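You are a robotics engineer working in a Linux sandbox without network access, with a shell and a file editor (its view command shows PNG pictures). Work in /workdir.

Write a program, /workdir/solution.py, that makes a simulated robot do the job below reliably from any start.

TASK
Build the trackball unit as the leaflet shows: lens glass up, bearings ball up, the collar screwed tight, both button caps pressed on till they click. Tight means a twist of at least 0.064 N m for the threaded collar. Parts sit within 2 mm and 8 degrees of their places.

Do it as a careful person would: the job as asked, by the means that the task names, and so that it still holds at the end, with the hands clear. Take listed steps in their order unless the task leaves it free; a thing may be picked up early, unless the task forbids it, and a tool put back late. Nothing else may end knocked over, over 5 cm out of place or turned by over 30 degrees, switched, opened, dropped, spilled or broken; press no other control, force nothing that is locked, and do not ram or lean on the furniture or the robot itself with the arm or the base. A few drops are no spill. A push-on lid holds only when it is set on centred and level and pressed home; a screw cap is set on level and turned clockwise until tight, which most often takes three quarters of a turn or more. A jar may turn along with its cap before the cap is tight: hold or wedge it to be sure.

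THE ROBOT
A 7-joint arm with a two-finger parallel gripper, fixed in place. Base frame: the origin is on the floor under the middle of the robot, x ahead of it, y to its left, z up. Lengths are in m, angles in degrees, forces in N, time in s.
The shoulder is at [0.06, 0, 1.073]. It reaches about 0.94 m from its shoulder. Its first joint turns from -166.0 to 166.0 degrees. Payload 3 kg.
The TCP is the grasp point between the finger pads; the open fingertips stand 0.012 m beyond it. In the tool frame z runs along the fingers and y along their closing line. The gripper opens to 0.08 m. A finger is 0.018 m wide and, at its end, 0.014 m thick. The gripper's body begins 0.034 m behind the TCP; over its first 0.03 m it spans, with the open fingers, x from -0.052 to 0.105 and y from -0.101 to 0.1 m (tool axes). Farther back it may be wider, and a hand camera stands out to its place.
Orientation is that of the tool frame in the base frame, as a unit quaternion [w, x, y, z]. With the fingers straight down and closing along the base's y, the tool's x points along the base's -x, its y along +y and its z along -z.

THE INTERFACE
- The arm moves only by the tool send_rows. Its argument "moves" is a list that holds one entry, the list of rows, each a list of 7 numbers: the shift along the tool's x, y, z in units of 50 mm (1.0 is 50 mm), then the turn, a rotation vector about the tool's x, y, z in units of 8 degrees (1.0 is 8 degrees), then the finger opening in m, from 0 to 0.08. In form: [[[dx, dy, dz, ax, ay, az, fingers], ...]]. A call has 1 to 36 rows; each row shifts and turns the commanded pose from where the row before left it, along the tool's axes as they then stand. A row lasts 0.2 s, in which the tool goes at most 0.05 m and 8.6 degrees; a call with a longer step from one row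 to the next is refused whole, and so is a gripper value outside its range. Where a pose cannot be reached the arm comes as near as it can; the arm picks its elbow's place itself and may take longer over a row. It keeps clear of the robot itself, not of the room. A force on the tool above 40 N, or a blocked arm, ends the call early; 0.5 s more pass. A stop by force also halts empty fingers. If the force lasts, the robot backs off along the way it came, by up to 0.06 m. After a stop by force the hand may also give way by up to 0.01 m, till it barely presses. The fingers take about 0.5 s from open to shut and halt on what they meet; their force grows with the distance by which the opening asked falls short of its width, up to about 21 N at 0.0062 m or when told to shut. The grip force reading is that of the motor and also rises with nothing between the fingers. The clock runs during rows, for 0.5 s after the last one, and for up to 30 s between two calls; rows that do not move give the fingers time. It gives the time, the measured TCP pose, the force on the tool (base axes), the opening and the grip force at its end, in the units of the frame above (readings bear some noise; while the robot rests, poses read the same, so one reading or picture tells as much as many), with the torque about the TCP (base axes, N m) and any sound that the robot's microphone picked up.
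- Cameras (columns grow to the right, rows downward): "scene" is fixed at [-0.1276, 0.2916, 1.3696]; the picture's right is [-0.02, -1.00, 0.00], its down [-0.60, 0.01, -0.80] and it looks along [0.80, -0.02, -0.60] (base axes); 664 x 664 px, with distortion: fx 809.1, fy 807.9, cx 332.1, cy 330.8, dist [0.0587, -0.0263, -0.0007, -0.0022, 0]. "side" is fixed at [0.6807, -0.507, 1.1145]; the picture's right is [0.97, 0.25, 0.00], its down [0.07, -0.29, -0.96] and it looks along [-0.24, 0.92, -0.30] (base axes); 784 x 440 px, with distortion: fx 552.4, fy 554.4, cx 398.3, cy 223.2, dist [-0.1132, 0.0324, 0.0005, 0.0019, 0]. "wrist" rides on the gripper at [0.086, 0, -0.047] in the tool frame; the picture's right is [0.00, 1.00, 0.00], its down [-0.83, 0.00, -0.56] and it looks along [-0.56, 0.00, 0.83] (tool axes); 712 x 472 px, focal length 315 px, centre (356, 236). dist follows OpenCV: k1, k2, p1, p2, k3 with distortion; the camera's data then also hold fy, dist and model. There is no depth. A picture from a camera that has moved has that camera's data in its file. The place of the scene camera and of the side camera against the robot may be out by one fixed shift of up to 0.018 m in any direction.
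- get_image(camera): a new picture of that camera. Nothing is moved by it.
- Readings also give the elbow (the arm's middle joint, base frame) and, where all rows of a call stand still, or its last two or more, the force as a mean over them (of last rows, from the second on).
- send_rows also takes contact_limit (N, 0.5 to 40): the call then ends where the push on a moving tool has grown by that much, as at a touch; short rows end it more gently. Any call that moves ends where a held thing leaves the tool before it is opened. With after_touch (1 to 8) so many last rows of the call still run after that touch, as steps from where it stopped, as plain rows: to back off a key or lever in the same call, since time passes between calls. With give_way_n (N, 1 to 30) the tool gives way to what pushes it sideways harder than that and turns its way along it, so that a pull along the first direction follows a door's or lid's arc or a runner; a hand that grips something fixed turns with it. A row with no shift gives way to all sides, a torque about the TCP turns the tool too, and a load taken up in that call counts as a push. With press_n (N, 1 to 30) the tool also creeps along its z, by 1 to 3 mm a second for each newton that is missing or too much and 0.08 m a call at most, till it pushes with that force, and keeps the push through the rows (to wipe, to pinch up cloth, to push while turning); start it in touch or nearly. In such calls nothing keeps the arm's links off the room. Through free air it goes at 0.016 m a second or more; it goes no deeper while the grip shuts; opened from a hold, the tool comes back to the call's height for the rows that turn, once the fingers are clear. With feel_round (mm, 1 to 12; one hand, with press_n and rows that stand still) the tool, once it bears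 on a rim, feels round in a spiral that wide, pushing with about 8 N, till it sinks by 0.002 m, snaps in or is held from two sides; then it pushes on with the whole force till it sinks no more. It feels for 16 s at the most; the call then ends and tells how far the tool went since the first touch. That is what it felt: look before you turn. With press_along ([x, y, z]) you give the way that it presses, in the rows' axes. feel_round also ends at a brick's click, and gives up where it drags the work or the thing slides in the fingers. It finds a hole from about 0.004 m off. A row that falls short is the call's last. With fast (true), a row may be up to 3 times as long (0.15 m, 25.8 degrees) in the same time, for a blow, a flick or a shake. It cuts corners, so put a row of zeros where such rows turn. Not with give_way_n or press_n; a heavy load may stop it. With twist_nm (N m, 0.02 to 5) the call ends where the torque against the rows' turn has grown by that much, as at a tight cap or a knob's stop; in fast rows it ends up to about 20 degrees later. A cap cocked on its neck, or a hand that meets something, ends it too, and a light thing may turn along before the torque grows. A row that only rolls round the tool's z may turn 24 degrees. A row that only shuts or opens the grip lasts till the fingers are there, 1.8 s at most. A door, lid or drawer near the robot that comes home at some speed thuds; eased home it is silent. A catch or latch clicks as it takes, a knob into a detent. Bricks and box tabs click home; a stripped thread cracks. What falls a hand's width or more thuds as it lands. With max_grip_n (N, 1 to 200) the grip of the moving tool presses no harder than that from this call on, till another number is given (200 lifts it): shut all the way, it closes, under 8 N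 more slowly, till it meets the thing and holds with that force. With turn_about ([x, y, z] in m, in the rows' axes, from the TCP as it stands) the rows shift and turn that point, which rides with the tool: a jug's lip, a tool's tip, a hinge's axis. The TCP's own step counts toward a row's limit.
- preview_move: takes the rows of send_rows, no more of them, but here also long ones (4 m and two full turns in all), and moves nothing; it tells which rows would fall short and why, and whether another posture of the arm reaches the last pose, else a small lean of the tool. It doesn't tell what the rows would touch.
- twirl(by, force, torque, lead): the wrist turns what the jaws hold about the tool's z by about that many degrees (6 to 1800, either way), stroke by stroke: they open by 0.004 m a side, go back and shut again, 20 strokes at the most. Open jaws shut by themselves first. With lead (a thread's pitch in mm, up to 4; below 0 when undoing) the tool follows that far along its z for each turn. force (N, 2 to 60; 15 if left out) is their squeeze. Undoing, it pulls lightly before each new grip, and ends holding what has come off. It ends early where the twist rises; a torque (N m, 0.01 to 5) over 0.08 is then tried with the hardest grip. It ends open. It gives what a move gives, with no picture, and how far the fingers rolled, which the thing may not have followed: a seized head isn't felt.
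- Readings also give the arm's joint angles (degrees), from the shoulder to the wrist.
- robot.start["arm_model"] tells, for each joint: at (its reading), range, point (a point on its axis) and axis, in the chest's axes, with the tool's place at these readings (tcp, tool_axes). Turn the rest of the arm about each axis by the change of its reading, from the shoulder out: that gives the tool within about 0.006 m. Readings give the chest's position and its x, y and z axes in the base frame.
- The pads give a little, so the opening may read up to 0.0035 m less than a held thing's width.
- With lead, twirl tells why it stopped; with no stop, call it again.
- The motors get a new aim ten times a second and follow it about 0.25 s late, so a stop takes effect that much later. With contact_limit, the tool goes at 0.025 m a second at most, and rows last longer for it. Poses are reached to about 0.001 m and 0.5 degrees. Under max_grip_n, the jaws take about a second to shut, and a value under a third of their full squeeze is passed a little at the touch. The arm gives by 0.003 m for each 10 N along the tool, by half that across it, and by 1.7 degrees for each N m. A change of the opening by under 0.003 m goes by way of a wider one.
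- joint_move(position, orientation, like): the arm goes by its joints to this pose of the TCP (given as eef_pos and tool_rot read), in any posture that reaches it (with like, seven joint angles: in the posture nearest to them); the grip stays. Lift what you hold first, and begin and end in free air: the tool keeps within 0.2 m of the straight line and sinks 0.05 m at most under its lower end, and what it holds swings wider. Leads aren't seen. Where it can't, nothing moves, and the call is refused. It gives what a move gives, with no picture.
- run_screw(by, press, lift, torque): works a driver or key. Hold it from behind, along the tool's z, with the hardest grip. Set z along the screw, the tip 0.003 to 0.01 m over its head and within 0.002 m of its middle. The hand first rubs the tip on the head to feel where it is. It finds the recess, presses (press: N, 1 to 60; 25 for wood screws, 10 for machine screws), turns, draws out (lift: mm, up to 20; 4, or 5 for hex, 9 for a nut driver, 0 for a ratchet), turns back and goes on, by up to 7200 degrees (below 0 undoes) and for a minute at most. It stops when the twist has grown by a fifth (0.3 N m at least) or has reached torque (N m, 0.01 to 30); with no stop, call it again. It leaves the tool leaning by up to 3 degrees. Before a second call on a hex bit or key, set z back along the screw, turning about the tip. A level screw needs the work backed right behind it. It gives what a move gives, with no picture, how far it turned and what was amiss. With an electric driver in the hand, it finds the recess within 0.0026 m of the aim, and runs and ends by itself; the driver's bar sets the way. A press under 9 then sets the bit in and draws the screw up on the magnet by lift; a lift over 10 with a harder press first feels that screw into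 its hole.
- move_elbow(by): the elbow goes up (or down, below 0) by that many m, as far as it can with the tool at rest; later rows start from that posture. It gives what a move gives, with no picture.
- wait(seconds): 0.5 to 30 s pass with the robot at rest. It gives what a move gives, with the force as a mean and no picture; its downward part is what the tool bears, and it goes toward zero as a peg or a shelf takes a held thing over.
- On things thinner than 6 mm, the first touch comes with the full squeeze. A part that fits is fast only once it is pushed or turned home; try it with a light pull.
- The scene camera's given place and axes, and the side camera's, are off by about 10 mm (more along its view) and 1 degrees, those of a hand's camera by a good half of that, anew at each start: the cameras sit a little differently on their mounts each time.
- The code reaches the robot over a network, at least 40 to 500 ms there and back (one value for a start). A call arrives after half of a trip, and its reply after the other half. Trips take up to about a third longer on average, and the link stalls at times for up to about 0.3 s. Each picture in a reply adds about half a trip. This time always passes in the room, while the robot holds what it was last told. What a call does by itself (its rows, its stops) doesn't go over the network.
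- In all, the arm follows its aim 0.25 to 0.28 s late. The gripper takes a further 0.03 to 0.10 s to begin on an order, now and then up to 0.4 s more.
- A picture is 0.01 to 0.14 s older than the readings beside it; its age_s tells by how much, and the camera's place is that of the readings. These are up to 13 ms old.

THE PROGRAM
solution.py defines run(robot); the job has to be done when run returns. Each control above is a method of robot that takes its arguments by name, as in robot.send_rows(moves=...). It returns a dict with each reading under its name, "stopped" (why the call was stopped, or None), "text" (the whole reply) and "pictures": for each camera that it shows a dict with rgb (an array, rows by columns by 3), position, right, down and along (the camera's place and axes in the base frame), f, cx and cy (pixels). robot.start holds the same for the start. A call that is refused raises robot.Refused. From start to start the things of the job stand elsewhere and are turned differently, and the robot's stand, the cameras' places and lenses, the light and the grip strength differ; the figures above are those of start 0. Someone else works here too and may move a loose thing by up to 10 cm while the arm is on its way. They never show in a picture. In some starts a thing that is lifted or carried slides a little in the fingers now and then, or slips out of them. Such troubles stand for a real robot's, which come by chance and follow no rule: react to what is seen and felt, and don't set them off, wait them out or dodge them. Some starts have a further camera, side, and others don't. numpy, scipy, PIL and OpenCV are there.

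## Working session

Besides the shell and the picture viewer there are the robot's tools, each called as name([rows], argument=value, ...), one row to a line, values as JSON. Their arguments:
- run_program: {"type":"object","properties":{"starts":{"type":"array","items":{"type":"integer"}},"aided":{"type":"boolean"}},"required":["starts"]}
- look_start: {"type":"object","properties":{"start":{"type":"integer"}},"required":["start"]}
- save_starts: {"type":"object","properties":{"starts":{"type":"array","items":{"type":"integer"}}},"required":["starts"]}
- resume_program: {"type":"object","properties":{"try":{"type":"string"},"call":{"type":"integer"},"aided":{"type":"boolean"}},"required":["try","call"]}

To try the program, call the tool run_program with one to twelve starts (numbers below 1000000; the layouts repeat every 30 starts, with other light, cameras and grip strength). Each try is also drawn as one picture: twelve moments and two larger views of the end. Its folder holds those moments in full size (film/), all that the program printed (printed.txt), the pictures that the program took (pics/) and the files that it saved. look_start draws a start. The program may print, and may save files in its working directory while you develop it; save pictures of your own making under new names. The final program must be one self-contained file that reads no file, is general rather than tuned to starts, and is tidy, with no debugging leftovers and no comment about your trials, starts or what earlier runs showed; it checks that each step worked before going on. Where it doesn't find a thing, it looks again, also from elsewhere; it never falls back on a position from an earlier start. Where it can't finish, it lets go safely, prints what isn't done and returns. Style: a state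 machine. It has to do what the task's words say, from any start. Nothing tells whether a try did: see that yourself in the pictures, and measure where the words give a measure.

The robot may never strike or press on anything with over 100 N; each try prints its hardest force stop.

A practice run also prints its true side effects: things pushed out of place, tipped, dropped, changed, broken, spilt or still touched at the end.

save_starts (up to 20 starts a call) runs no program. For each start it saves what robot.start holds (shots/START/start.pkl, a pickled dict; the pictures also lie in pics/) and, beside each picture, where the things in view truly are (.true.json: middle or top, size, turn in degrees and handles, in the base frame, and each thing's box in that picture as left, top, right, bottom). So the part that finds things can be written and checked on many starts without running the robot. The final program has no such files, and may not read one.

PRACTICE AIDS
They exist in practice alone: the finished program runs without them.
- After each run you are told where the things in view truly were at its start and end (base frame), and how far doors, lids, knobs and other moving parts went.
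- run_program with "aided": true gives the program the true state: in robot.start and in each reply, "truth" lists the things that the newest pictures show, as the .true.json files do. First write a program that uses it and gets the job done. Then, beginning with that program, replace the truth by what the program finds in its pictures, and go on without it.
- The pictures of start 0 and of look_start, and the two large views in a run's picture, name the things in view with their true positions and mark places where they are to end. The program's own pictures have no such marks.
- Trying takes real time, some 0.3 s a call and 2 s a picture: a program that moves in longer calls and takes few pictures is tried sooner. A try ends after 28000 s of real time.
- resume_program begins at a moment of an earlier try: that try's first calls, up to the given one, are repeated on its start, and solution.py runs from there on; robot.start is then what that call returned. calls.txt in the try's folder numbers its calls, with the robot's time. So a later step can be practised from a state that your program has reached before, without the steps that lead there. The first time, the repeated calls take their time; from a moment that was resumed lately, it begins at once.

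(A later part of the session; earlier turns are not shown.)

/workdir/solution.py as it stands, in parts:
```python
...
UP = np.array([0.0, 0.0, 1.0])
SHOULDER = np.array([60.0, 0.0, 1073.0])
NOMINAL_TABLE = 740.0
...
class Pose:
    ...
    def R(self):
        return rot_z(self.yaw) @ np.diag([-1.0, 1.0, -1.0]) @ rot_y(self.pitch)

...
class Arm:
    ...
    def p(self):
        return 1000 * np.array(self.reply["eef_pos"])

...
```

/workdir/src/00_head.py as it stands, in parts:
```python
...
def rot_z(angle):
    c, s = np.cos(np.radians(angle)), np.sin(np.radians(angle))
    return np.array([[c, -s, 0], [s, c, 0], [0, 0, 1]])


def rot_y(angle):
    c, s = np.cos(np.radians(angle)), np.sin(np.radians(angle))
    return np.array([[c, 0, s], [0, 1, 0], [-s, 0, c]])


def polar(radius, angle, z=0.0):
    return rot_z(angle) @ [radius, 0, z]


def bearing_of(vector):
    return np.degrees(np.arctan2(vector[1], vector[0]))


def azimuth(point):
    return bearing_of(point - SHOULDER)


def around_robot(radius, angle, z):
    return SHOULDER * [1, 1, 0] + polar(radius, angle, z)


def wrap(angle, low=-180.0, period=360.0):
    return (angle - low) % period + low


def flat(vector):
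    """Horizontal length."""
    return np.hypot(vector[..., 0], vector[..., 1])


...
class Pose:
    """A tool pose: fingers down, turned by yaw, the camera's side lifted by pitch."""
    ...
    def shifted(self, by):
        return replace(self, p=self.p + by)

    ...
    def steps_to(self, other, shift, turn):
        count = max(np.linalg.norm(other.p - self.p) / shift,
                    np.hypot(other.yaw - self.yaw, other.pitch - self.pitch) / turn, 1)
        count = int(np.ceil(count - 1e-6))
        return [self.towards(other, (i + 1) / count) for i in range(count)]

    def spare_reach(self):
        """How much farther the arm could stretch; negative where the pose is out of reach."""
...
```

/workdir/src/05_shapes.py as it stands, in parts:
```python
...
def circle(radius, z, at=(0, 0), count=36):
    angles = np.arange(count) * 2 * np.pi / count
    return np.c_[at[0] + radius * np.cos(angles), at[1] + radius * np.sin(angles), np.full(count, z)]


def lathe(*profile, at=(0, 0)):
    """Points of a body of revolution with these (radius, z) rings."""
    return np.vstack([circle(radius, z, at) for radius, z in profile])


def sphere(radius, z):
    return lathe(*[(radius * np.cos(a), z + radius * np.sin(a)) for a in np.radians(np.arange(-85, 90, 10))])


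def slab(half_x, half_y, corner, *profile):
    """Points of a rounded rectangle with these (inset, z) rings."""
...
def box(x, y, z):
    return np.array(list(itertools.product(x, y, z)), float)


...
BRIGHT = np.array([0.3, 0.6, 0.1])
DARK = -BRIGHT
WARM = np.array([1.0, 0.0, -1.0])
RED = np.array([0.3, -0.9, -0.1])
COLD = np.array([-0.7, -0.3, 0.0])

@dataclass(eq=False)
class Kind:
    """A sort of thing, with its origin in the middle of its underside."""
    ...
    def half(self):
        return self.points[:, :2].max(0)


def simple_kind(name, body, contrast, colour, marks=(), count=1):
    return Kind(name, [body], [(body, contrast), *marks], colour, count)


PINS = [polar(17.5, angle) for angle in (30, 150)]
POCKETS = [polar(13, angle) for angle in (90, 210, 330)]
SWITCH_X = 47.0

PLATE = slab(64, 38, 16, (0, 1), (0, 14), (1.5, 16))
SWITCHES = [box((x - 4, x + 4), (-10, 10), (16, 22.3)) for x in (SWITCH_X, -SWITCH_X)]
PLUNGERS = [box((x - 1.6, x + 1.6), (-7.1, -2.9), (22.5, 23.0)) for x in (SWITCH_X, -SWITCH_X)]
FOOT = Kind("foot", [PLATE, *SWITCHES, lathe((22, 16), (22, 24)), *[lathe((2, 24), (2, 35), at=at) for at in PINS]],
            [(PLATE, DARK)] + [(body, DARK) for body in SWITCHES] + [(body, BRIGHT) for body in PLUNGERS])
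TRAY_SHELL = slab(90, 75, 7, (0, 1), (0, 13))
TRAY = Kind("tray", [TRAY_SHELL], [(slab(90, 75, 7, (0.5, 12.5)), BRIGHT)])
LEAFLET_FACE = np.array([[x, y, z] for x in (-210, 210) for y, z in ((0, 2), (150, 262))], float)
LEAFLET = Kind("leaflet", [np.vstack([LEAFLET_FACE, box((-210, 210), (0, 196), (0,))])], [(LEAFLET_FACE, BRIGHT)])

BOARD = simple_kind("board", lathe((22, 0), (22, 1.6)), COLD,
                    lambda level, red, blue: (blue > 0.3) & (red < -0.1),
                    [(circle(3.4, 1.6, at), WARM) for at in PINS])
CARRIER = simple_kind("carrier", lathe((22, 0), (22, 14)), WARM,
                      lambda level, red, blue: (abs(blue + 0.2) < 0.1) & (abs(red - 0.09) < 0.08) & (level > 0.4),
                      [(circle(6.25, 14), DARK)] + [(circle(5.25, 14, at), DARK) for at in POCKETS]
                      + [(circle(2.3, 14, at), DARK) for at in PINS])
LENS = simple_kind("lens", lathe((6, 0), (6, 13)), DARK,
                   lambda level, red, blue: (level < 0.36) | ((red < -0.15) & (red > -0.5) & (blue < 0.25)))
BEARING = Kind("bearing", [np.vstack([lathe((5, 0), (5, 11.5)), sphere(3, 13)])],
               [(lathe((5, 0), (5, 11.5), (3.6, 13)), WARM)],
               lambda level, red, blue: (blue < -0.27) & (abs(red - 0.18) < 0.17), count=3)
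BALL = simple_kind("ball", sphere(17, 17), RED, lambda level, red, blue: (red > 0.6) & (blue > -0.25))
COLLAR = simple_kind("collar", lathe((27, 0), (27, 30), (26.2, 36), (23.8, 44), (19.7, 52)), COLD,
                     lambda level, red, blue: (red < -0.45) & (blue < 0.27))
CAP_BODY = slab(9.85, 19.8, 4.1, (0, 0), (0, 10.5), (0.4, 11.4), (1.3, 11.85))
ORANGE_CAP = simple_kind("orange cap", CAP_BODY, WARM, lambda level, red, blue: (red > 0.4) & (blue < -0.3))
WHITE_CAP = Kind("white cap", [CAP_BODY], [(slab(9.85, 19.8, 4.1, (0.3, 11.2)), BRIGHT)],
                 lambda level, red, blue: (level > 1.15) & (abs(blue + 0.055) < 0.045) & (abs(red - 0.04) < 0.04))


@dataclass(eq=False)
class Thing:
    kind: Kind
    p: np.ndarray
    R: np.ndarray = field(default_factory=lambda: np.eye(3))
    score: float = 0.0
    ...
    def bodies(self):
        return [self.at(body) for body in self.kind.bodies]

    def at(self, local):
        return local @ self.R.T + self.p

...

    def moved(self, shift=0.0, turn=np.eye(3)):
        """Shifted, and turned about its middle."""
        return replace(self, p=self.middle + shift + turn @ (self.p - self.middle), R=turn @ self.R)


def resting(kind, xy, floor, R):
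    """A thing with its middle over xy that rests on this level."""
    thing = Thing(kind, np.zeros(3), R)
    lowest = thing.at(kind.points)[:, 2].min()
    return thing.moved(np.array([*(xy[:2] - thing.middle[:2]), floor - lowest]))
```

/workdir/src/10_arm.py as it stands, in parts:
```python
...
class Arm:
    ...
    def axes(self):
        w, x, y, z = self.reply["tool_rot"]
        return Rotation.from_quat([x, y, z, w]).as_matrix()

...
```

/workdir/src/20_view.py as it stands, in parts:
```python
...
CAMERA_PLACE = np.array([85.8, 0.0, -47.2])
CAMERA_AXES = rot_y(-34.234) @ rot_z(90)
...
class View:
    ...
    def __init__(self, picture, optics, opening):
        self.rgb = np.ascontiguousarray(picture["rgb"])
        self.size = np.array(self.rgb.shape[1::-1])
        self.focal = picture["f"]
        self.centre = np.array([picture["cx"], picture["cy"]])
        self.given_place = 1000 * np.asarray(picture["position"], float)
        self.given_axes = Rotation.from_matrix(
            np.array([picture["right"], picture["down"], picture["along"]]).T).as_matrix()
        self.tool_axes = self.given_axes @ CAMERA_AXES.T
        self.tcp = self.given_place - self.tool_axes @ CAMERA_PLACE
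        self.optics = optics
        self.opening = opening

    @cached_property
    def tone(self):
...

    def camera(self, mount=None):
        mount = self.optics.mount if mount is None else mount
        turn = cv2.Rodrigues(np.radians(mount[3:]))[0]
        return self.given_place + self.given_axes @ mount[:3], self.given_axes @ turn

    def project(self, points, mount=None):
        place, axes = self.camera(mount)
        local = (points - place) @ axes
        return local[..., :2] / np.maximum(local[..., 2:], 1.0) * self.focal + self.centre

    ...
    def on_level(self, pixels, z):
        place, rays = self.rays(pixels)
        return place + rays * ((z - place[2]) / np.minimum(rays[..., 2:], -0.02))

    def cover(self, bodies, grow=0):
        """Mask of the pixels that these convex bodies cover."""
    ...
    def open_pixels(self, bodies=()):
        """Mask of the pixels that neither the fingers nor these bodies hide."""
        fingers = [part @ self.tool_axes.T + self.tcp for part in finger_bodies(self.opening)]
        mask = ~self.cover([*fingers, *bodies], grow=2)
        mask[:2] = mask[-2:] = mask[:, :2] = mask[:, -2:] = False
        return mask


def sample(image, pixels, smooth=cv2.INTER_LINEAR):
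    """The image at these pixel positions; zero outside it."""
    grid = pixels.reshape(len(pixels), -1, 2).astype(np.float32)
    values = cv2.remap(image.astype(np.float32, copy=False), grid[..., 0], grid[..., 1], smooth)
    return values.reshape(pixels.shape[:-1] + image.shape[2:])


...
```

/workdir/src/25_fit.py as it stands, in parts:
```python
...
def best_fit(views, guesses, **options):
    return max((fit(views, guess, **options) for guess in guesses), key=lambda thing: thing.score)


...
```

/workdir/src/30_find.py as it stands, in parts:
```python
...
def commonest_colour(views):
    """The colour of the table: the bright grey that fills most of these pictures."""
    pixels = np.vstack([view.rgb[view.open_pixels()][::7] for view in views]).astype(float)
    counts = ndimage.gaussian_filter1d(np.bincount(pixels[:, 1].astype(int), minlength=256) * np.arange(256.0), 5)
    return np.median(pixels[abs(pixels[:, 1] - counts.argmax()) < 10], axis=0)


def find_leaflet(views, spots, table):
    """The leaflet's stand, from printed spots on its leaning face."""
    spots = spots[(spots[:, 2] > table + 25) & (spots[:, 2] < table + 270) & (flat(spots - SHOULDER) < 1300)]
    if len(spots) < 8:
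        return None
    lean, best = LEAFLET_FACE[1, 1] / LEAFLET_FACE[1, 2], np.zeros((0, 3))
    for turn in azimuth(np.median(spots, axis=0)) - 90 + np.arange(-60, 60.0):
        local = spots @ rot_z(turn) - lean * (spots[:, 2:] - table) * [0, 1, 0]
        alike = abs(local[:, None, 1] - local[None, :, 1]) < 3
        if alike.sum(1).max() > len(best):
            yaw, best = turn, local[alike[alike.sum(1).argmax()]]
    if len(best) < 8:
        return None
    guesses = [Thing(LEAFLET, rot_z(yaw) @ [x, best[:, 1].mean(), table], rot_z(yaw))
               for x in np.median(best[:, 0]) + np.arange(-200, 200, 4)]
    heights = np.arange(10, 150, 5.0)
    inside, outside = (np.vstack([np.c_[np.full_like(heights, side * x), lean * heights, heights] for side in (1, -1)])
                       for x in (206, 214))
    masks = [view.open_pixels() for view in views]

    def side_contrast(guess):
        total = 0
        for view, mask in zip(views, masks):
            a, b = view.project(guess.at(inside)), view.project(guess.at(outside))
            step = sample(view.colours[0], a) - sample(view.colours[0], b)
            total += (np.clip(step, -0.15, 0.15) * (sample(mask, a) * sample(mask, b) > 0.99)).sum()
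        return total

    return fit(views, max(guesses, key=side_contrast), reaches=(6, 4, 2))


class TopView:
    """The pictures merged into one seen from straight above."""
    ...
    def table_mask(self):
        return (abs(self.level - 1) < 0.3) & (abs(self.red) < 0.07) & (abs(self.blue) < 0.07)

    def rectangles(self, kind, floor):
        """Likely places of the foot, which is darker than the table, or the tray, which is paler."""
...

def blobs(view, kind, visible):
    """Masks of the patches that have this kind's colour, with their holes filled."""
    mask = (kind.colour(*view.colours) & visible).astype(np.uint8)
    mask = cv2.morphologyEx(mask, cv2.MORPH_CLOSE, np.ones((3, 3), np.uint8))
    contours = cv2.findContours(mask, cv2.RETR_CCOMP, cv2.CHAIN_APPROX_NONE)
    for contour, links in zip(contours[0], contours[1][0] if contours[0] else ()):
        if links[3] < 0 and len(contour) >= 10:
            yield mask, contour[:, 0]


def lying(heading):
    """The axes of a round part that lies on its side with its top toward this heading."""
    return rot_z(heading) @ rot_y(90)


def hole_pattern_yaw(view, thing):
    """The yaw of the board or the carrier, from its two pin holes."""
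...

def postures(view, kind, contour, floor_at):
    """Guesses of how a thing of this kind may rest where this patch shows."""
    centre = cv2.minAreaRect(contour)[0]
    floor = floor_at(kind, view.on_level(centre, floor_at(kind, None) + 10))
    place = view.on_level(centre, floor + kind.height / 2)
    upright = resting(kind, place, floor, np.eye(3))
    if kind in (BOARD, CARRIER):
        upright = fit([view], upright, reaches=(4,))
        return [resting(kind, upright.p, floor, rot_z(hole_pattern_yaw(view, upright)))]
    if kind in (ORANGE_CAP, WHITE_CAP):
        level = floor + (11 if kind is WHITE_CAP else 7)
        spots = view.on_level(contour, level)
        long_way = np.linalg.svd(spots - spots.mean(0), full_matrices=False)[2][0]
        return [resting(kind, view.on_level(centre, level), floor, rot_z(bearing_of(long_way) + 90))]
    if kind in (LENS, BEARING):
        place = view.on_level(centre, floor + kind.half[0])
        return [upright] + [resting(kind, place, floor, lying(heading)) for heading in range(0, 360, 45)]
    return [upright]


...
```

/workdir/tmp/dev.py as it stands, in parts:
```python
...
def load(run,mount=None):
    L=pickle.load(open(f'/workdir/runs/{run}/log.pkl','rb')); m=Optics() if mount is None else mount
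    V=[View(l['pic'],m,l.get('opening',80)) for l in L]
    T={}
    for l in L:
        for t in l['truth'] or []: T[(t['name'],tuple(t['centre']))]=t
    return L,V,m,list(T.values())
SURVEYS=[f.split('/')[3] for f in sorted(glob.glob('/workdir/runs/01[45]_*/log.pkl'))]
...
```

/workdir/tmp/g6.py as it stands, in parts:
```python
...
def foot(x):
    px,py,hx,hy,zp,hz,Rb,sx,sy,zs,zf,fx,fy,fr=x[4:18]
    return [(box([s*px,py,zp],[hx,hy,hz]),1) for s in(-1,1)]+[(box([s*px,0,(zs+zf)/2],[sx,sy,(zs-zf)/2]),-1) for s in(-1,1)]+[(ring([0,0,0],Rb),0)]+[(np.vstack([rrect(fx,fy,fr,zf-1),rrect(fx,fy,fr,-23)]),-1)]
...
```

View /workdir/tmp/a.png

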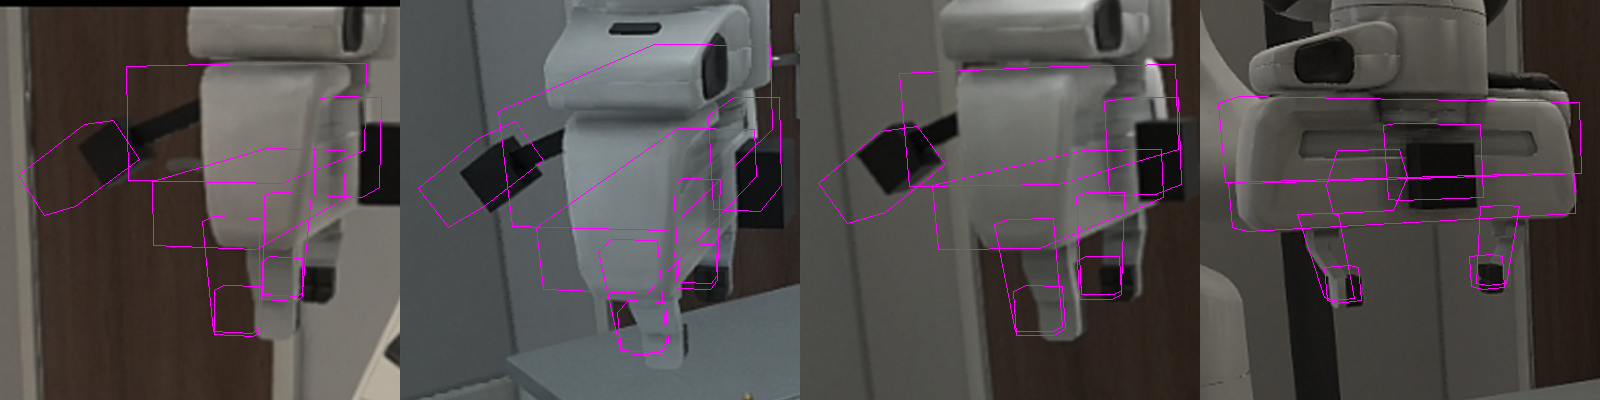

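```bash
cd /workdir; python3 - <<'E'
s=open('src/05_shapes.py').read()
old=s[s.index('PINS = '):s.index('@dataclass(eq=False)\nclass Thing')]
new='''PINS = [polar(17.5, angle) for angle in (30, 150)]
POCKETS = [polar(13, angle) for angle in (90, 210, 330)]
SWITCHES = [polar(47, angle) for angle in (0, 180)]
PLATE_TOP, BOSS_TOP, PIN_TOP, TRAY_FLOOR, BOARD_STAND = 16.0, 24.0, 35.0, 4.0, 13.0

PLATE = slab(64, 38, 16, (0.5, 1), (0, 3), (0, 14), (1.5, PLATE_TOP))
HOUSINGS = [box((-3.83, 3.83), (-9.83, 9.83), (PLATE_TOP, 22.2)) + at for at in SWITCHES]
PLUNGERS = [box((-1.47, 1.47), (-6.97, -3.03), (22.5, 23.0)) + at for at in SWITCHES]
FOOT = Kind("foot", [PLATE, *HOUSINGS, lathe((22, PLATE_TOP), (22, BOSS_TOP)),
                     *[lathe((2, BOSS_TOP), (2, PIN_TOP), at=at) for at in PINS]],
            [(PLATE, DARK), *[(body, DARK) for body in HOUSINGS], *[(body, BRIGHT) for body in PLUNGERS]])
TRAY = Kind("tray", [slab(90, 75, 7, (0, 1), (0, 13))], [(slab(90, 75, 7, (1.5, 12.5)), BRIGHT)])
STAND = Kind("board stand", [lathe((16, 0), (16, BOARD_STAND - TRAY_FLOOR))], [])
LEAFLET_FACE = np.array([[x, y, z] for x in (-210, 210) for y, z in ((2, 3.5), (150, 260))], float)
LEAFLET = Kind("leaflet", [np.vstack([LEAFLET_FACE, box((-210, 210), (-1, 196), (0,))])], [(LEAFLET_FACE, BRIGHT)])

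BOARD = simple_kind("board", lathe((22, 0), (22, 1.6)), COLD,
                    lambda level, red, blue: (blue > 0.3) & (red < -0.1),
                    [(circle(3.3, 1.6, at), WARM) for at in PINS])
CARRIER = simple_kind("carrier", lathe((22, 0), (22, 14)), WARM,
                      lambda level, red, blue: (abs(blue + 0.2) < 0.1) & (abs(red - 0.09) < 0.08) & (level > 0.4),
                      [(circle(6.11, 14), DARK), *[(circle(5.11, 14, at), DARK) for at in POCKETS],
                       *[(circle(2.18, 14, at), DARK) for at in PINS]])
LENS = simple_kind("lens", lathe((5.7, 0), (5.9, 1), (5.9, 13)), DARK,
                   lambda level, red, blue: (level < 0.36) | ((red < -0.15) & (red > -0.5) & (blue < 0.25)))
BEARING = Kind("bearing", [np.vstack([lathe((5, 0), (5, 11.5)), sphere(3, 13)])],
               [(lathe((4.65, 0), (4.9, 1), (4.9, 11.2), (3.5, 12.8)), WARM)],
               lambda level, red, blue: (blue < -0.27) & (abs(red - 0.18) < 0.17), count=3)
BALL = Kind("ball", [sphere(17, 17)], [(sphere(16.7, 17), RED)], lambda level, red, blue: (red > 0.6) & (blue > -0.25))
COLLAR = simple_kind("collar", lathe((27, 0), (27.1, 30), (26.3, 36), (23.9, 44), (19.4, 52)), COLD,
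                     lambda level, red, blue: (red < -0.45) & (blue < 0.27))
CAP_BODY = slab(9.85, 19.8, 4.1, (0, 0), (0, 10.5), (0.4, 11.4), (1.3, 11.85))
ORANGE_CAP = simple_kind("orange cap", CAP_BODY, WARM, lambda level, red, blue: (red > 0.4) & (blue < -0.3))
WHITE_CAP = Kind("white cap", [CAP_BODY], [(slab(9.85, 19.8, 4.1, (0.3, 11.2)), BRIGHT)],
                 lambda level, red, blue: (level > 1.15) & (abs(blue + 0.055) < 0.045) & (abs(red - 0.04) < 0.04))
PARTS = (BOARD, COLLAR, BALL, CARRIER, ORANGE_CAP, WHITE_CAP, BEARING, LENS)
CAPS, SMALL, KEYED = (ORANGE_CAP, WHITE_CAP), (LENS, BEARING), (BOARD, CARRIER, ORANGE_CAP, WHITE_CAP)


'''
s=s.replace(old,new)
s=s.replace('''        return self.points[:, :2].max(0)
''','''        return self.points[:, :2].max(0)

    @cached_property
    def prisms(self):
        """Its pieces as upright prisms with round corners: (middle, half size, corner radius)."""
        prisms = []
        for body in self.bodies:
            middle, half = (body.max(0) + body.min(0)) / 2, np.ptp(body, axis=0) / 2
            corner = (half[:2].sum() - abs(body - middle)[:, :2].sum(1).max()) / (2 - np.sqrt(2))
            prisms.append((middle, half, min(corner, *half[:2])))
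        return prisms
''')
s=s.replace('''    def moved(self, shift''','''    def within(self, origin, axes):
        """This thing as seen from a frame."""
        return replace(self, p=(self.p - origin) @ axes, R=axes.T @ self.R)

    def carried(self, origin, axes):
        """The reverse of within."""
        return replace(self, p=origin + axes @ self.p, R=axes @ self.R)

    def moved(self, shift''')
open('src/05_shapes.py','w').write(s)

s=open('src/30_find.py').read()
s=s.replace('''    guesses = [Thing(LEAFLET, rot_z(yaw) @ [x, best[:, 1].mean(), table], rot_z(yaw))
               for x in np.median(best[:, 0]) + np.arange(-200, 200, 4)]
''','''    leaflet = Thing(LEAFLET, rot_z(yaw) @ [np.median(best[:, 0]), best[:, 1].mean(), table], rot_z(yaw))
''').replace("for x in (206, 214))","for x in (208, 212))").replace('''    return fit(views, max(guesses, key=side_contrast), reaches=(6, 4, 2))
''','''    for shifts in (np.arange(-200, 200, 3), np.arange(-8, 9)):
        leaflet = max((leaflet.moved(shift * leaflet.R[:, 0]) for shift in shifts), key=side_contrast)
        leaflet = fit(views, leaflet, reaches=(5, 3))
    return leaflet
''').replace("lean, best = LEAFLET_FACE[1, 1] / LEAFLET_FACE[1, 2], np","lean, best = LEAFLET_LEAN, np")
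old=s[s.index('def postures'):]
new='''def round_postures(kind, place, floor):
    return [resting(kind, place, floor, axes) for axes in [np.eye(3), *map(lying, range(0, 360, 45))]]


def postures(view, kind, contour, floor):
    """Guesses of how a thing of this kind may rest where this patch shows."""
    centre = cv2.minAreaRect(contour)[0]
    upright = resting(kind, view.on_level(centre, floor + kind.height / 2), floor, np.eye(3))
    if kind in CAPS:
        level = floor + (11 if kind is WHITE_CAP else 7)
        spots = view.on_level(contour, level)
        long_way = np.linalg.svd(spots - spots.mean(0), full_matrices=False)[2][0]
        return [resting(kind, view.on_level(centre, level), floor, rot_z(bearing_of(long_way) + 90))]
    if kind in KEYED:
        upright = fit([view], upright, reaches=(4,))
        return [resting(kind, upright.p, floor, rot_z(hole_pattern_yaw(view, upright)))]
    if kind in SMALL:
        return round_postures(kind, view.on_level(centre, floor + 6), floor)
    return [upright]


def patch_match(view, thing, visible):
    """How well a thing's outline is filled by its colour and set off by another; None if it is hidden."""
    body = [thing.at(thing.kind.outline[0][0])]
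    inside = view.cover(body)
    if not inside.any() or visible[inside].mean() < 0.6 or not sample(visible, view.project(thing.middle[None]))[0]:
        return None
    mask = view.mask_of(thing.kind)
    rim = view.cover(body, grow=5) & ~view.cover(body, grow=2) & visible
    return min(1, mask[inside & visible].mean() / 0.6) * (1 - mask[rim].sum() / max(rim.sum(), 1))


def sightings(view, kind, floor_under, hidden_by):
    """The things of this kind that one picture seems to show."""
    visible = view.open_pixels(hidden_by)
    for contour in patches(view.mask_of(kind) & visible):
        floor = floor_under(kind, view, contour.mean(0))
        place = view.on_level(contour.mean(0), floor + kind.height / 2)
        expected = view.project(resting(kind, place, floor, np.eye(3)).at(kind.points)).astype(np.float32)
        share = cv2.contourArea(cv2.convexHull(contour)) / max(cv2.contourArea(cv2.convexHull(expected)), 1)
        if 0.3 < share < 2.2 and flat(place - SHOULDER) < 1000:
            thing = best_fit([view], postures(view, kind, contour, floor), reaches=(3, 2), hidden_by=hidden_by)
            thing.score *= patch_match(view, thing, visible) or 0
            if thing.score > 0.2:
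                yield thing


def shows_top(view, thing, end):
    """Whether this end (1 its top, -1 its bottom) of a lens or bearing shows the glass or the steel ball."""
    spots = thing.at(circle(1.2, (thing.kind.height + end * (thing.kind.height - 2)) / 2, count=8))
    level, _, blue = (np.median(sample(channel, view.project(spots))) for channel in view.colours)
    return level > 0.42 if thing.kind is LENS else blue > -0.22


def right_way_up(views, thing, hidden_by):
    """A lens or bearing, turned end for end if the pictures show its top at the other end."""
    votes = 0.0
    for view in views:
        toward = view.camera()[0] - thing.middle
        facing = toward @ thing.R[:, 2] / np.linalg.norm(toward)
        if abs(facing) > 0.35 and patch_match(view, thing, view.open_pixels(hidden_by)):
            as_thought = shows_top(view, thing, np.sign(facing)) == (facing > 0)
            votes += (1 if as_thought else -1) * facing ** 2 / (toward @ toward)
    if votes >= 0:
        return thing
    middle = thing.at(UP * 6.5)
    flipped = thing.R @ rot_y(180)
    return replace(thing, p=middle - flipped[:, 2] * 6.5, R=flipped)


def find_parts(views, kind, floor_under, hidden_by):
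    """The things of this kind that the pictures agree on, the surest first."""
    seen = sorted((thing for view in views for thing in sightings(view, kind, floor_under, hidden_by)),
                  key=lambda thing: -thing.score)
    masks, found = [view.open_pixels(hidden_by) for view in views], []
    while seen:
        first = seen[0]
        guesses = [thing for thing in seen if flat(thing.middle - first.middle) < kind.half.min() + 6]
        seen = [thing for thing in seen if thing not in guesses]
        showing = [(view, mask) for view, mask in zip(views, masks) if patch_match(view, first, mask) is not None]
        if kind in SMALL:
            guesses = round_postures(kind, np.median([thing.middle for thing in guesses], axis=0),
                                     round(first.at(kind.points)[:, 2].min(), 1))
        if showing:
            thing = best_fit([view for view, _ in showing], guesses, reaches=(3, 2, 2), hidden_by=hidden_by)
            scores = sorted(fit([view], thing, reaches=(), hidden_by=hidden_by).score
                            * (patch_match(view, thing, mask) or 0) for view, mask in showing)
            thing.score = np.mean(scores[-max(2, len(scores) // 2):]) * (1 if len(scores) > 1 else 0.75)
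            found.append(right_way_up(views, thing, hidden_by) if kind in SMALL else thing)
    return sorted((thing for thing in found if thing.score > 0.33), key=lambda thing: -thing.score)


'''
s=s.replace(old,new)
old=s[s.index('def blobs'):s.index('def lying')]
new='''def patches(mask):
    """The outer contours of the patches in a mask."""
    mask = cv2.morphologyEx(mask.astype(np.uint8), cv2.MORPH_CLOSE, np.ones((3, 3), np.uint8))
    contours, links = cv2.findContours(mask, cv2.RETR_CCOMP, cv2.CHAIN_APPROX_NONE)
    return [contour[:, 0] for k, contour in enumerate(contours) if links[0, k, 3] < 0 and len(contour) >= 10]


'''
s=s.replace(old,new); open('src/30_find.py','w').write(s)
s=open('src/05_shapes.py').read().replace("LEAFLET_FACE = ","LEAFLET_LEAN = np.tan(np.radians(30))\nLEAFLET_FACE = "); open('src/05_shapes.py','w').write(s)
s=open('src/20_view.py').read()
s=s.replace('''    def camera(self, mount=None):''','''    def mask_of(self, kind):
        if kind not in self.masks:
            self.masks[kind] = kind.colour(*self.colours)
        return self.masks[kind]

    def camera(self, mount=None):''').replace("        self.opening = opening\n","        self.opening = opening\n        self.masks = {}\n").replace("        self.size = np.array(self.rgb.shape[1::-1])\n","")
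open('src/20_view.py','w').write(s)
E
cat > src/40_world.py <<'E'
# ---------------------------------------------------------------- what is where, and what fits between

def shell(x, y, z, spacing):
    """Points on the faces of a box."""
    ticks = [np.linspace(*span, int(np.ceil(np.ptp(span) / spacing)) + 1) for span in (x, y, z)]
    points = box(*ticks)
    return points[((points == points.min(0)) | (points == points.max(0))).any(1)]


FINGER = np.vstack([shell((-9, 9), (0, 14), (-9, 12), 3.1),
                    *[shell((-10, 10), (2, 14 + 0.48 * (-z - 9)), (z, z), 5) for z in (-15, -21, -27, -33)]])
HAND_BODY = np.vstack([shell((-22, 22), (-102, 102), (-60, -34), 10), shell((-32, 32), (-102, 102), (-105, -62), 16),
                       shell((-52, -30), (-25, 25), (-90, -48), 10), shell((30, 85), (-12, 12), (-100, -66), 14),
                       shell((-21, 21), (-13, 13), (-26, 0), 9) @ CAMERA_AXES.T + CAMERA_PLACE,
                       shell((-48, 75), (-75, 75), (-170, -108), 25), shell((-55, 55), (-55, 55), (-290, -170), 30)])
BODY_MARGIN = 3.0


def prism_distance(local, half, corner):
    beyond = abs(local) - half
    side = beyond[:, :2] + corner
    outward = flat(np.maximum(side, 0)) + np.minimum(side.max(1), 0) - corner
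    return np.hypot(np.maximum(outward, 0), np.maximum(beyond[:, 2], 0)) + np.minimum(np.maximum(outward, beyond[:, 2]), 0)


def distance_to(thing, points):
    """Distances from a thing's surface, negative inside it."""
    local = thing.local(points)
    if thing.kind is LEAFLET:
        x, y, z = local.T
        front, back = (LEAFLET_LEAN * z - y - 2) * 0.866, y - 196 + 0.17 * z
        beyond = np.c_[abs(x) - 210, np.maximum.reduce([front, back, z - 266])]
        return flat(np.maximum(beyond, 0)) + np.minimum(beyond.max(1), 0)
    if thing.kind is TRAY:
        outward = prism_distance(local * [1, 1, 0], np.array([*TRAY.half, 1000]), 7)
        rim = np.c_[abs(outward + 2) - 2, local[:, 2] - TRAY.height]
        return np.minimum(flat(np.maximum(rim, 0)) + np.minimum(rim.max(1), 0),
                          np.maximum(outward, local[:, 2] - TRAY_FLOOR))
    return np.min([prism_distance(local - middle, half, corner) for middle, half, corner in thing.kind.prisms], axis=0)


@dataclass
class World:
    table: float = NOMINAL_TABLE
    leaflet: Thing = None
    tray: Thing = None
    stand: Thing = None
    foot: Thing = None
    top_view: TopView = None
    loose: list = field(default_factory=list)
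    fitted: list = field(default_factory=list)   # the parts that are on the foot, in its frame

    @property
    def mounted(self):
        return [part.carried(self.foot.p, self.foot.R) for part in self.fitted]

    @property
    def things(self):
        fixed = [self.leaflet, self.tray, self.stand, self.foot]
        return [thing for thing in fixed if thing] + self.loose + self.mounted

    def without(self, thing):
        return replace(self, loose=[other for other in self.loose if other is not thing])

    def parts(self, kind):
        return [thing for thing in self.loose if thing.kind is kind]

    def floor_under(self, kind, view, pixel):
        """The level on which a part stands that shows at this pixel."""
        def over(thing, level, inset):
            place = view.on_level(pixel, self.table + level + kind.height / 2)
            return thing and (abs(thing.local(place)[:2]) < thing.kind.half - inset).all()

        if kind is BOARD and over(self.stand or self.tray, BOARD_STAND, 3):
            return self.table + BOARD_STAND
        if over(self.foot, PLATE_TOP, 3):
            return self.table + PLATE_TOP
        return self.table + (TRAY_FLOOR if over(self.tray, TRAY_FLOOR, 5) else 0)

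    def update(self, views, kinds=PARTS):
        """Enters the loose parts that these pictures show; returns them."""
        hidden = [body for thing in [self.leaflet, *self.mounted] if thing for body in thing.bodies]
        hidden += self.foot.bodies[1:]
        news = []
        for kind in kinds:
            room = kind.count - sum(part.kind is kind for part in self.fitted)
            found = find_parts(views, kind, self.floor_under, hidden)[:room] if room else []
            older = [old for old in self.parts(kind) if all(flat(old.middle - new.middle) > 12 for new in found)]
            self.loose = [thing for thing in self.loose if thing.kind is not kind] + (found + older)[:room]
            hidden = hidden + [body for thing in found for body in thing.bodies]
            news += found
        return news

    def distance(self, points, limit=40.0):
        """Least distance of each point from the table or any thing, up to limit."""
        least = np.minimum(points[:, 2] - self.table, limit)
        for thing in self.things:
            size = np.linalg.norm([*thing.kind.half, thing.kind.height / 2]) + limit
            near = ((points - thing.middle) ** 2).sum(1) < size ** 2
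            if near.any():
                least[near] = np.minimum(least[near], distance_to(thing, points[near]))
        return least

    def clearance(self, pose, opening, load=None, floor_gap=0.0):
        """Free space round the hand; negative if it touches or the arm cannot get there.

        load is a thing in the tool's frame. floor_gap is added to the space under the fingers,
        for poses in which they are meant to come close to what lies below.
        """
        if pose.spare_reach() < 5:
            return pose.spare_reach() - 50
        finger = FINGER + [0, opening / 2, 0]
        close = [finger, finger * [1, -1, 1]] + ([load.at(load.kind.points[::2])] if load else [])
        close = np.vstack(close) @ pose.R.T + pose.p + UP * floor_gap
        return min(self.distance(close).min(), self.distance(HAND_BODY @ pose.R.T + pose.p).min() - BODY_MARGIN)

    def route(self, start, goal, opening, load=None):
        """Way points from start to goal that pass over everything, or None."""
        def raised(pose, height):
            finger = FINGER + [0, opening / 2, 0]
            points = np.vstack([finger, HAND_BODY] + ([load.at(load.kind.points)] if load else []))
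            return pose.shifted(UP * max(0, self.table + height - (points @ pose.R[2] + pose.p[2]).min()))

        def free(way):
            poses = [pose for a, b in zip(way, way[1:]) for pose in a.steps_to(b, 15, 8)]
            least = min(8, *(self.clearance(end, opening, load) - 1 for end in (way[0], way[-1])))
            return least > -1 and all(self.clearance(pose, opening, load) >= least for pose in poses)

        for back, height in sorted(itertools.product((0, 50, 110, 180), (58, 85, 115, 160, 220)), key=sum):
            ends = [raised(pose, height) for pose in (start, goal)]
            inner = [pose.shifted(-polar(min(back, max(0, flat(pose.p - SHOULDER) - 480)), azimuth(pose.p)))
                     for pose in ends]
            way = [ends[0], *inner, ends[1]]
            if free(way):
                return [*way, goal]
        return None

    def viewpoints(self, target, distance, pitches=(20, 0, 35, 50, -10)):
        """Poses, one for each yaw that allows it, from which the hand camera has a free view of target."""
        poses = []
        for turn in range(-105, 196, 15):
            for pitch, off_axis in itertools.product(pitches, (0, -15, -27)):
                pose = Pose(np.zeros(3), azimuth(target) + turn, pitch)
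                ray = pose.R @ CAMERA_AXES @ [0, np.sin(np.radians(off_axis)), np.cos(np.radians(off_axis))]
                pose = pose.shifted(target - distance * ray - pose.R @ CAMERA_PLACE)
                sight = target - ray * np.arange(45, distance, 8)[:, None]
                if (ray[2] < -0.6 and pose.p[2] > self.table + 70 and self.distance(sight).min() > 6
                        and self.clearance(pose, 80) > 10):
                    poses.append(pose)
                    break
        return poses

    def free_spots(self, near):
        """Places on the bare table, well within reach, with the roomiest and nearest first."""
        top = self.top_view
        bare = ndimage.distance_transform_edt(ndimage.binary_closing(top.table_mask(), iterations=3)) * top.CELL
        spots, bare = top.points[::6, ::6].reshape(-1, 3) * [1, 1, 0] + UP * self.table, bare[::6, ::6].ravel()
        usable = (bare > 36) & (abs(flat(spots - SHOULDER) - 600) < 130)
        spots, bare = spots[usable], bare[usable]
        room = replace(self, table=-np.inf).distance(spots + UP * 8, limit=80)
        merit = np.minimum(room, bare + 15) - 0.05 * flat(spots - near)
        return [spots[k] for k in np.argsort(-merit) if room[k] > 40]


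E
cat > tmp/t4.py <<'E'
exec(open('/workdir/tmp/dev.py').read())
M=pickle.load(open('/workdir/tmp/mounts.pkl','rb'))
NM={'board':'board','carrier':'carrier','lens':'barrel','bearing':'unit','ball':'red ball','collar':'collar','orange cap':'cap','white cap':'cap','foot':'foot','tray':'tray'}
def err(t,T):
    c=[(flat(t.middle-np.array(x['centre'])*1000),x) for x in T if NM[t.kind.name] in x['name']]
    return min(c,key=lambda e:e[0])
for r in SURVEYS[int(sys.argv[1]):int(sys.argv[2])]:
    L,V,o,T=load(r); o.mount[:],P=M[r]; t0=time.time()
    o.table_colour=commonest_colour(V[3:]); w=World()
    lf=w.leaflet=find_leaflet(V,P,740); tl=[t for t in T if t['name']=='leaflet'][0]
    if r=='014_start31': lf=w.leaflet=Thing(LEAFLET,np.r_[np.array(tl['centre'][:2])*1000,740]-rot_z(tl['yaw'])@[0,96.5,0],rot_z(tl['yaw']))
    print(r,'leaf',(lf.at(np.array([0,96.5,0]))-np.array(tl['centre'])*1000)[:2].round(1),round(lf.yaw-tl['yaw'],1),round(lf.score,2),end=' ')
    tv=w.top_view=TopView(V,around_robot(680,azimuth(lf.p),0),752,lf.bodies)
    w.foot=best_fit(V,[g.moved(0,rot_z(a)) for g in tv.rectangles(FOOT,740) for a in (0,180)],hidden_by=lf.bodies,reaches=(6,4,3,2))
    w.tray=best_fit(V,tv.rectangles(TRAY,740),hidden_by=lf.bodies+w.foot.bodies,reaches=(6,4,3,2))
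    w.update(V)
    for t in [w.foot,w.tray]+w.loose:
        e,x=err(t,T); print(f"{t.kind.name[:3]}:{e:.1f}/{t.score*100:.0f}"+(f"/y{wrap(t.yaw-x['yaw'],-90,180) if t.kind in CAPS+(TRAY,) else wrap(t.yaw-x['yaw']):.0f}" if t.kind in KEYED+(FOOT,TRAY) else '')+(f"/TILT{t.tilt:.0f},{bearing_of(t.R[:,2]):.0f}vs{x['tilt']}" if t.tilt>5 or x['tilt']>5 else ''),end=' ')
    print(round(time.time()-t0,1),len(w.free_spots(w.foot.p)))
E
python3 tmp/t4.py 0 9
```

```text
014_start31 leaf [0. 0.] 0.0 0.0 foo:1.8/73/y0 tra:2.4/58/y-0 boa:0.8/89/y-0 col:1.2/88 bal:1.3/87 car:0.3/81/y-0 ora:1.4/75/y-1 whi:1.0/87/y1 bea:1.1/65 bea:0.2/57 bea:1.4/53 len:0.8/89/TILT90,57vs90 10.6 83
014_start32 leaf [0.4 0.5] -0.0 0.75 foo:0.7/60/y-1 tra:1.7/48/y-0 boa:0.5/97/y-0 col:0.6/80 bal:0.2/76 car:0.3/83/y-0 ora:1.1/60/y1 whi:1.1/83/y-0 bea:1.1/67 bea:0.9/67 bea:1.7/66 len:0.7/96 9.8 247
015_start30 leaf [ 0.4 -0.6] 0.1 0.75 foo:0.6/74/y-0 tra:1.5/39/y0 boa:0.9/93/y0 col:0.4/97 bal:0.5/70 car:0.4/91/y0 ora:1.2/78/y-0 whi:0.7/83/y0 bea:0.1/63 bea:0.1/58 bea:0.8/54 len:0.5/93 8.7 285
015_start33 leaf [-1.4 -0.2] 0.0 0.63 foo:0.2/58/y0 tra:2.1/56/y0 boa:0.5/96/y0 col:0.9/88 bal:0.6/74 car:0.3/81/y-0 ora:1.2/55/y0 whi:1.3/90/y0 bea:1.2/64 bea:0.7/62 bea:1.6/54 len:0.8/94 9.1 223
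015_start34 leaf [ 0.1 -0.1] 0.0 0.51 foo:0.4/58/y0 tra:1.1/49/y0 boa:0.6/91/y0 col:0.5/81 bal:1.0/80 car:0.4/84/y-0 ora:1.1/82/y-0 whi:0.2/79/y0 bea:0.3/60 bea:0.8/58 bea:0.5/52 len:0.6/85 9.3 304
015_start35 leaf [ 0.6 -1.1] 0.1 0.55 foo:0.2/57/y-0 tra:0.3/48/y0 boa:0.6/93/y0 col:0.6/91 bal:0.3/79 car:0.6/82/y0 ora:1.3/75/y0 whi:0.6/89/y0 bea:0.6/53 bea:0.9/44 bea:0.6/39 len:0.8/94 8.5 199
015_start36 leaf [0.4 0.2] -0.1 0.72 foo:0.0/73/y0 tra:2.1/51/y-0 boa:0.4/96/y0 col:0.4/94 bal:0.6/88 car:0.6/89/y0 ora:0.9/67/y-1 whi:0.6/89/y0 bea:0.3/64 bea:2.8/59/TILT90,86vs0 bea:2.2/53/TILT90,94vs0 len:0.8/98 8.8 229
015_start41 leaf [-0.2 -0.2] 0.0 0.81 foo:0.9/86/y-0 tra:2.8/42/y-0 boa:0.7/85/y0 col:0.6/86 bal:0.6/86 car:0.4/76/y0 ora:1.1/63/y-0 whi:1.3/78/y-0 bea:2.0/60 bea:0.6/57 bea:1.1/50 len:0.7/95 9.4 241
015_start43 leaf [ 0.7 -0.5] -0.0 0.84 foo:0.7/79/y0 tra:2.7/45/y-0 boa:0.6/85/y0 col:1.1/92 bal:0.8/80 car:0.8/83/y-0 ora:1.2/78/y-0 whi:1.0/91/y0 bea:1.3/63 bea:1.7/51 bea:1.1/49 len:0.2/95 9.6 168
```

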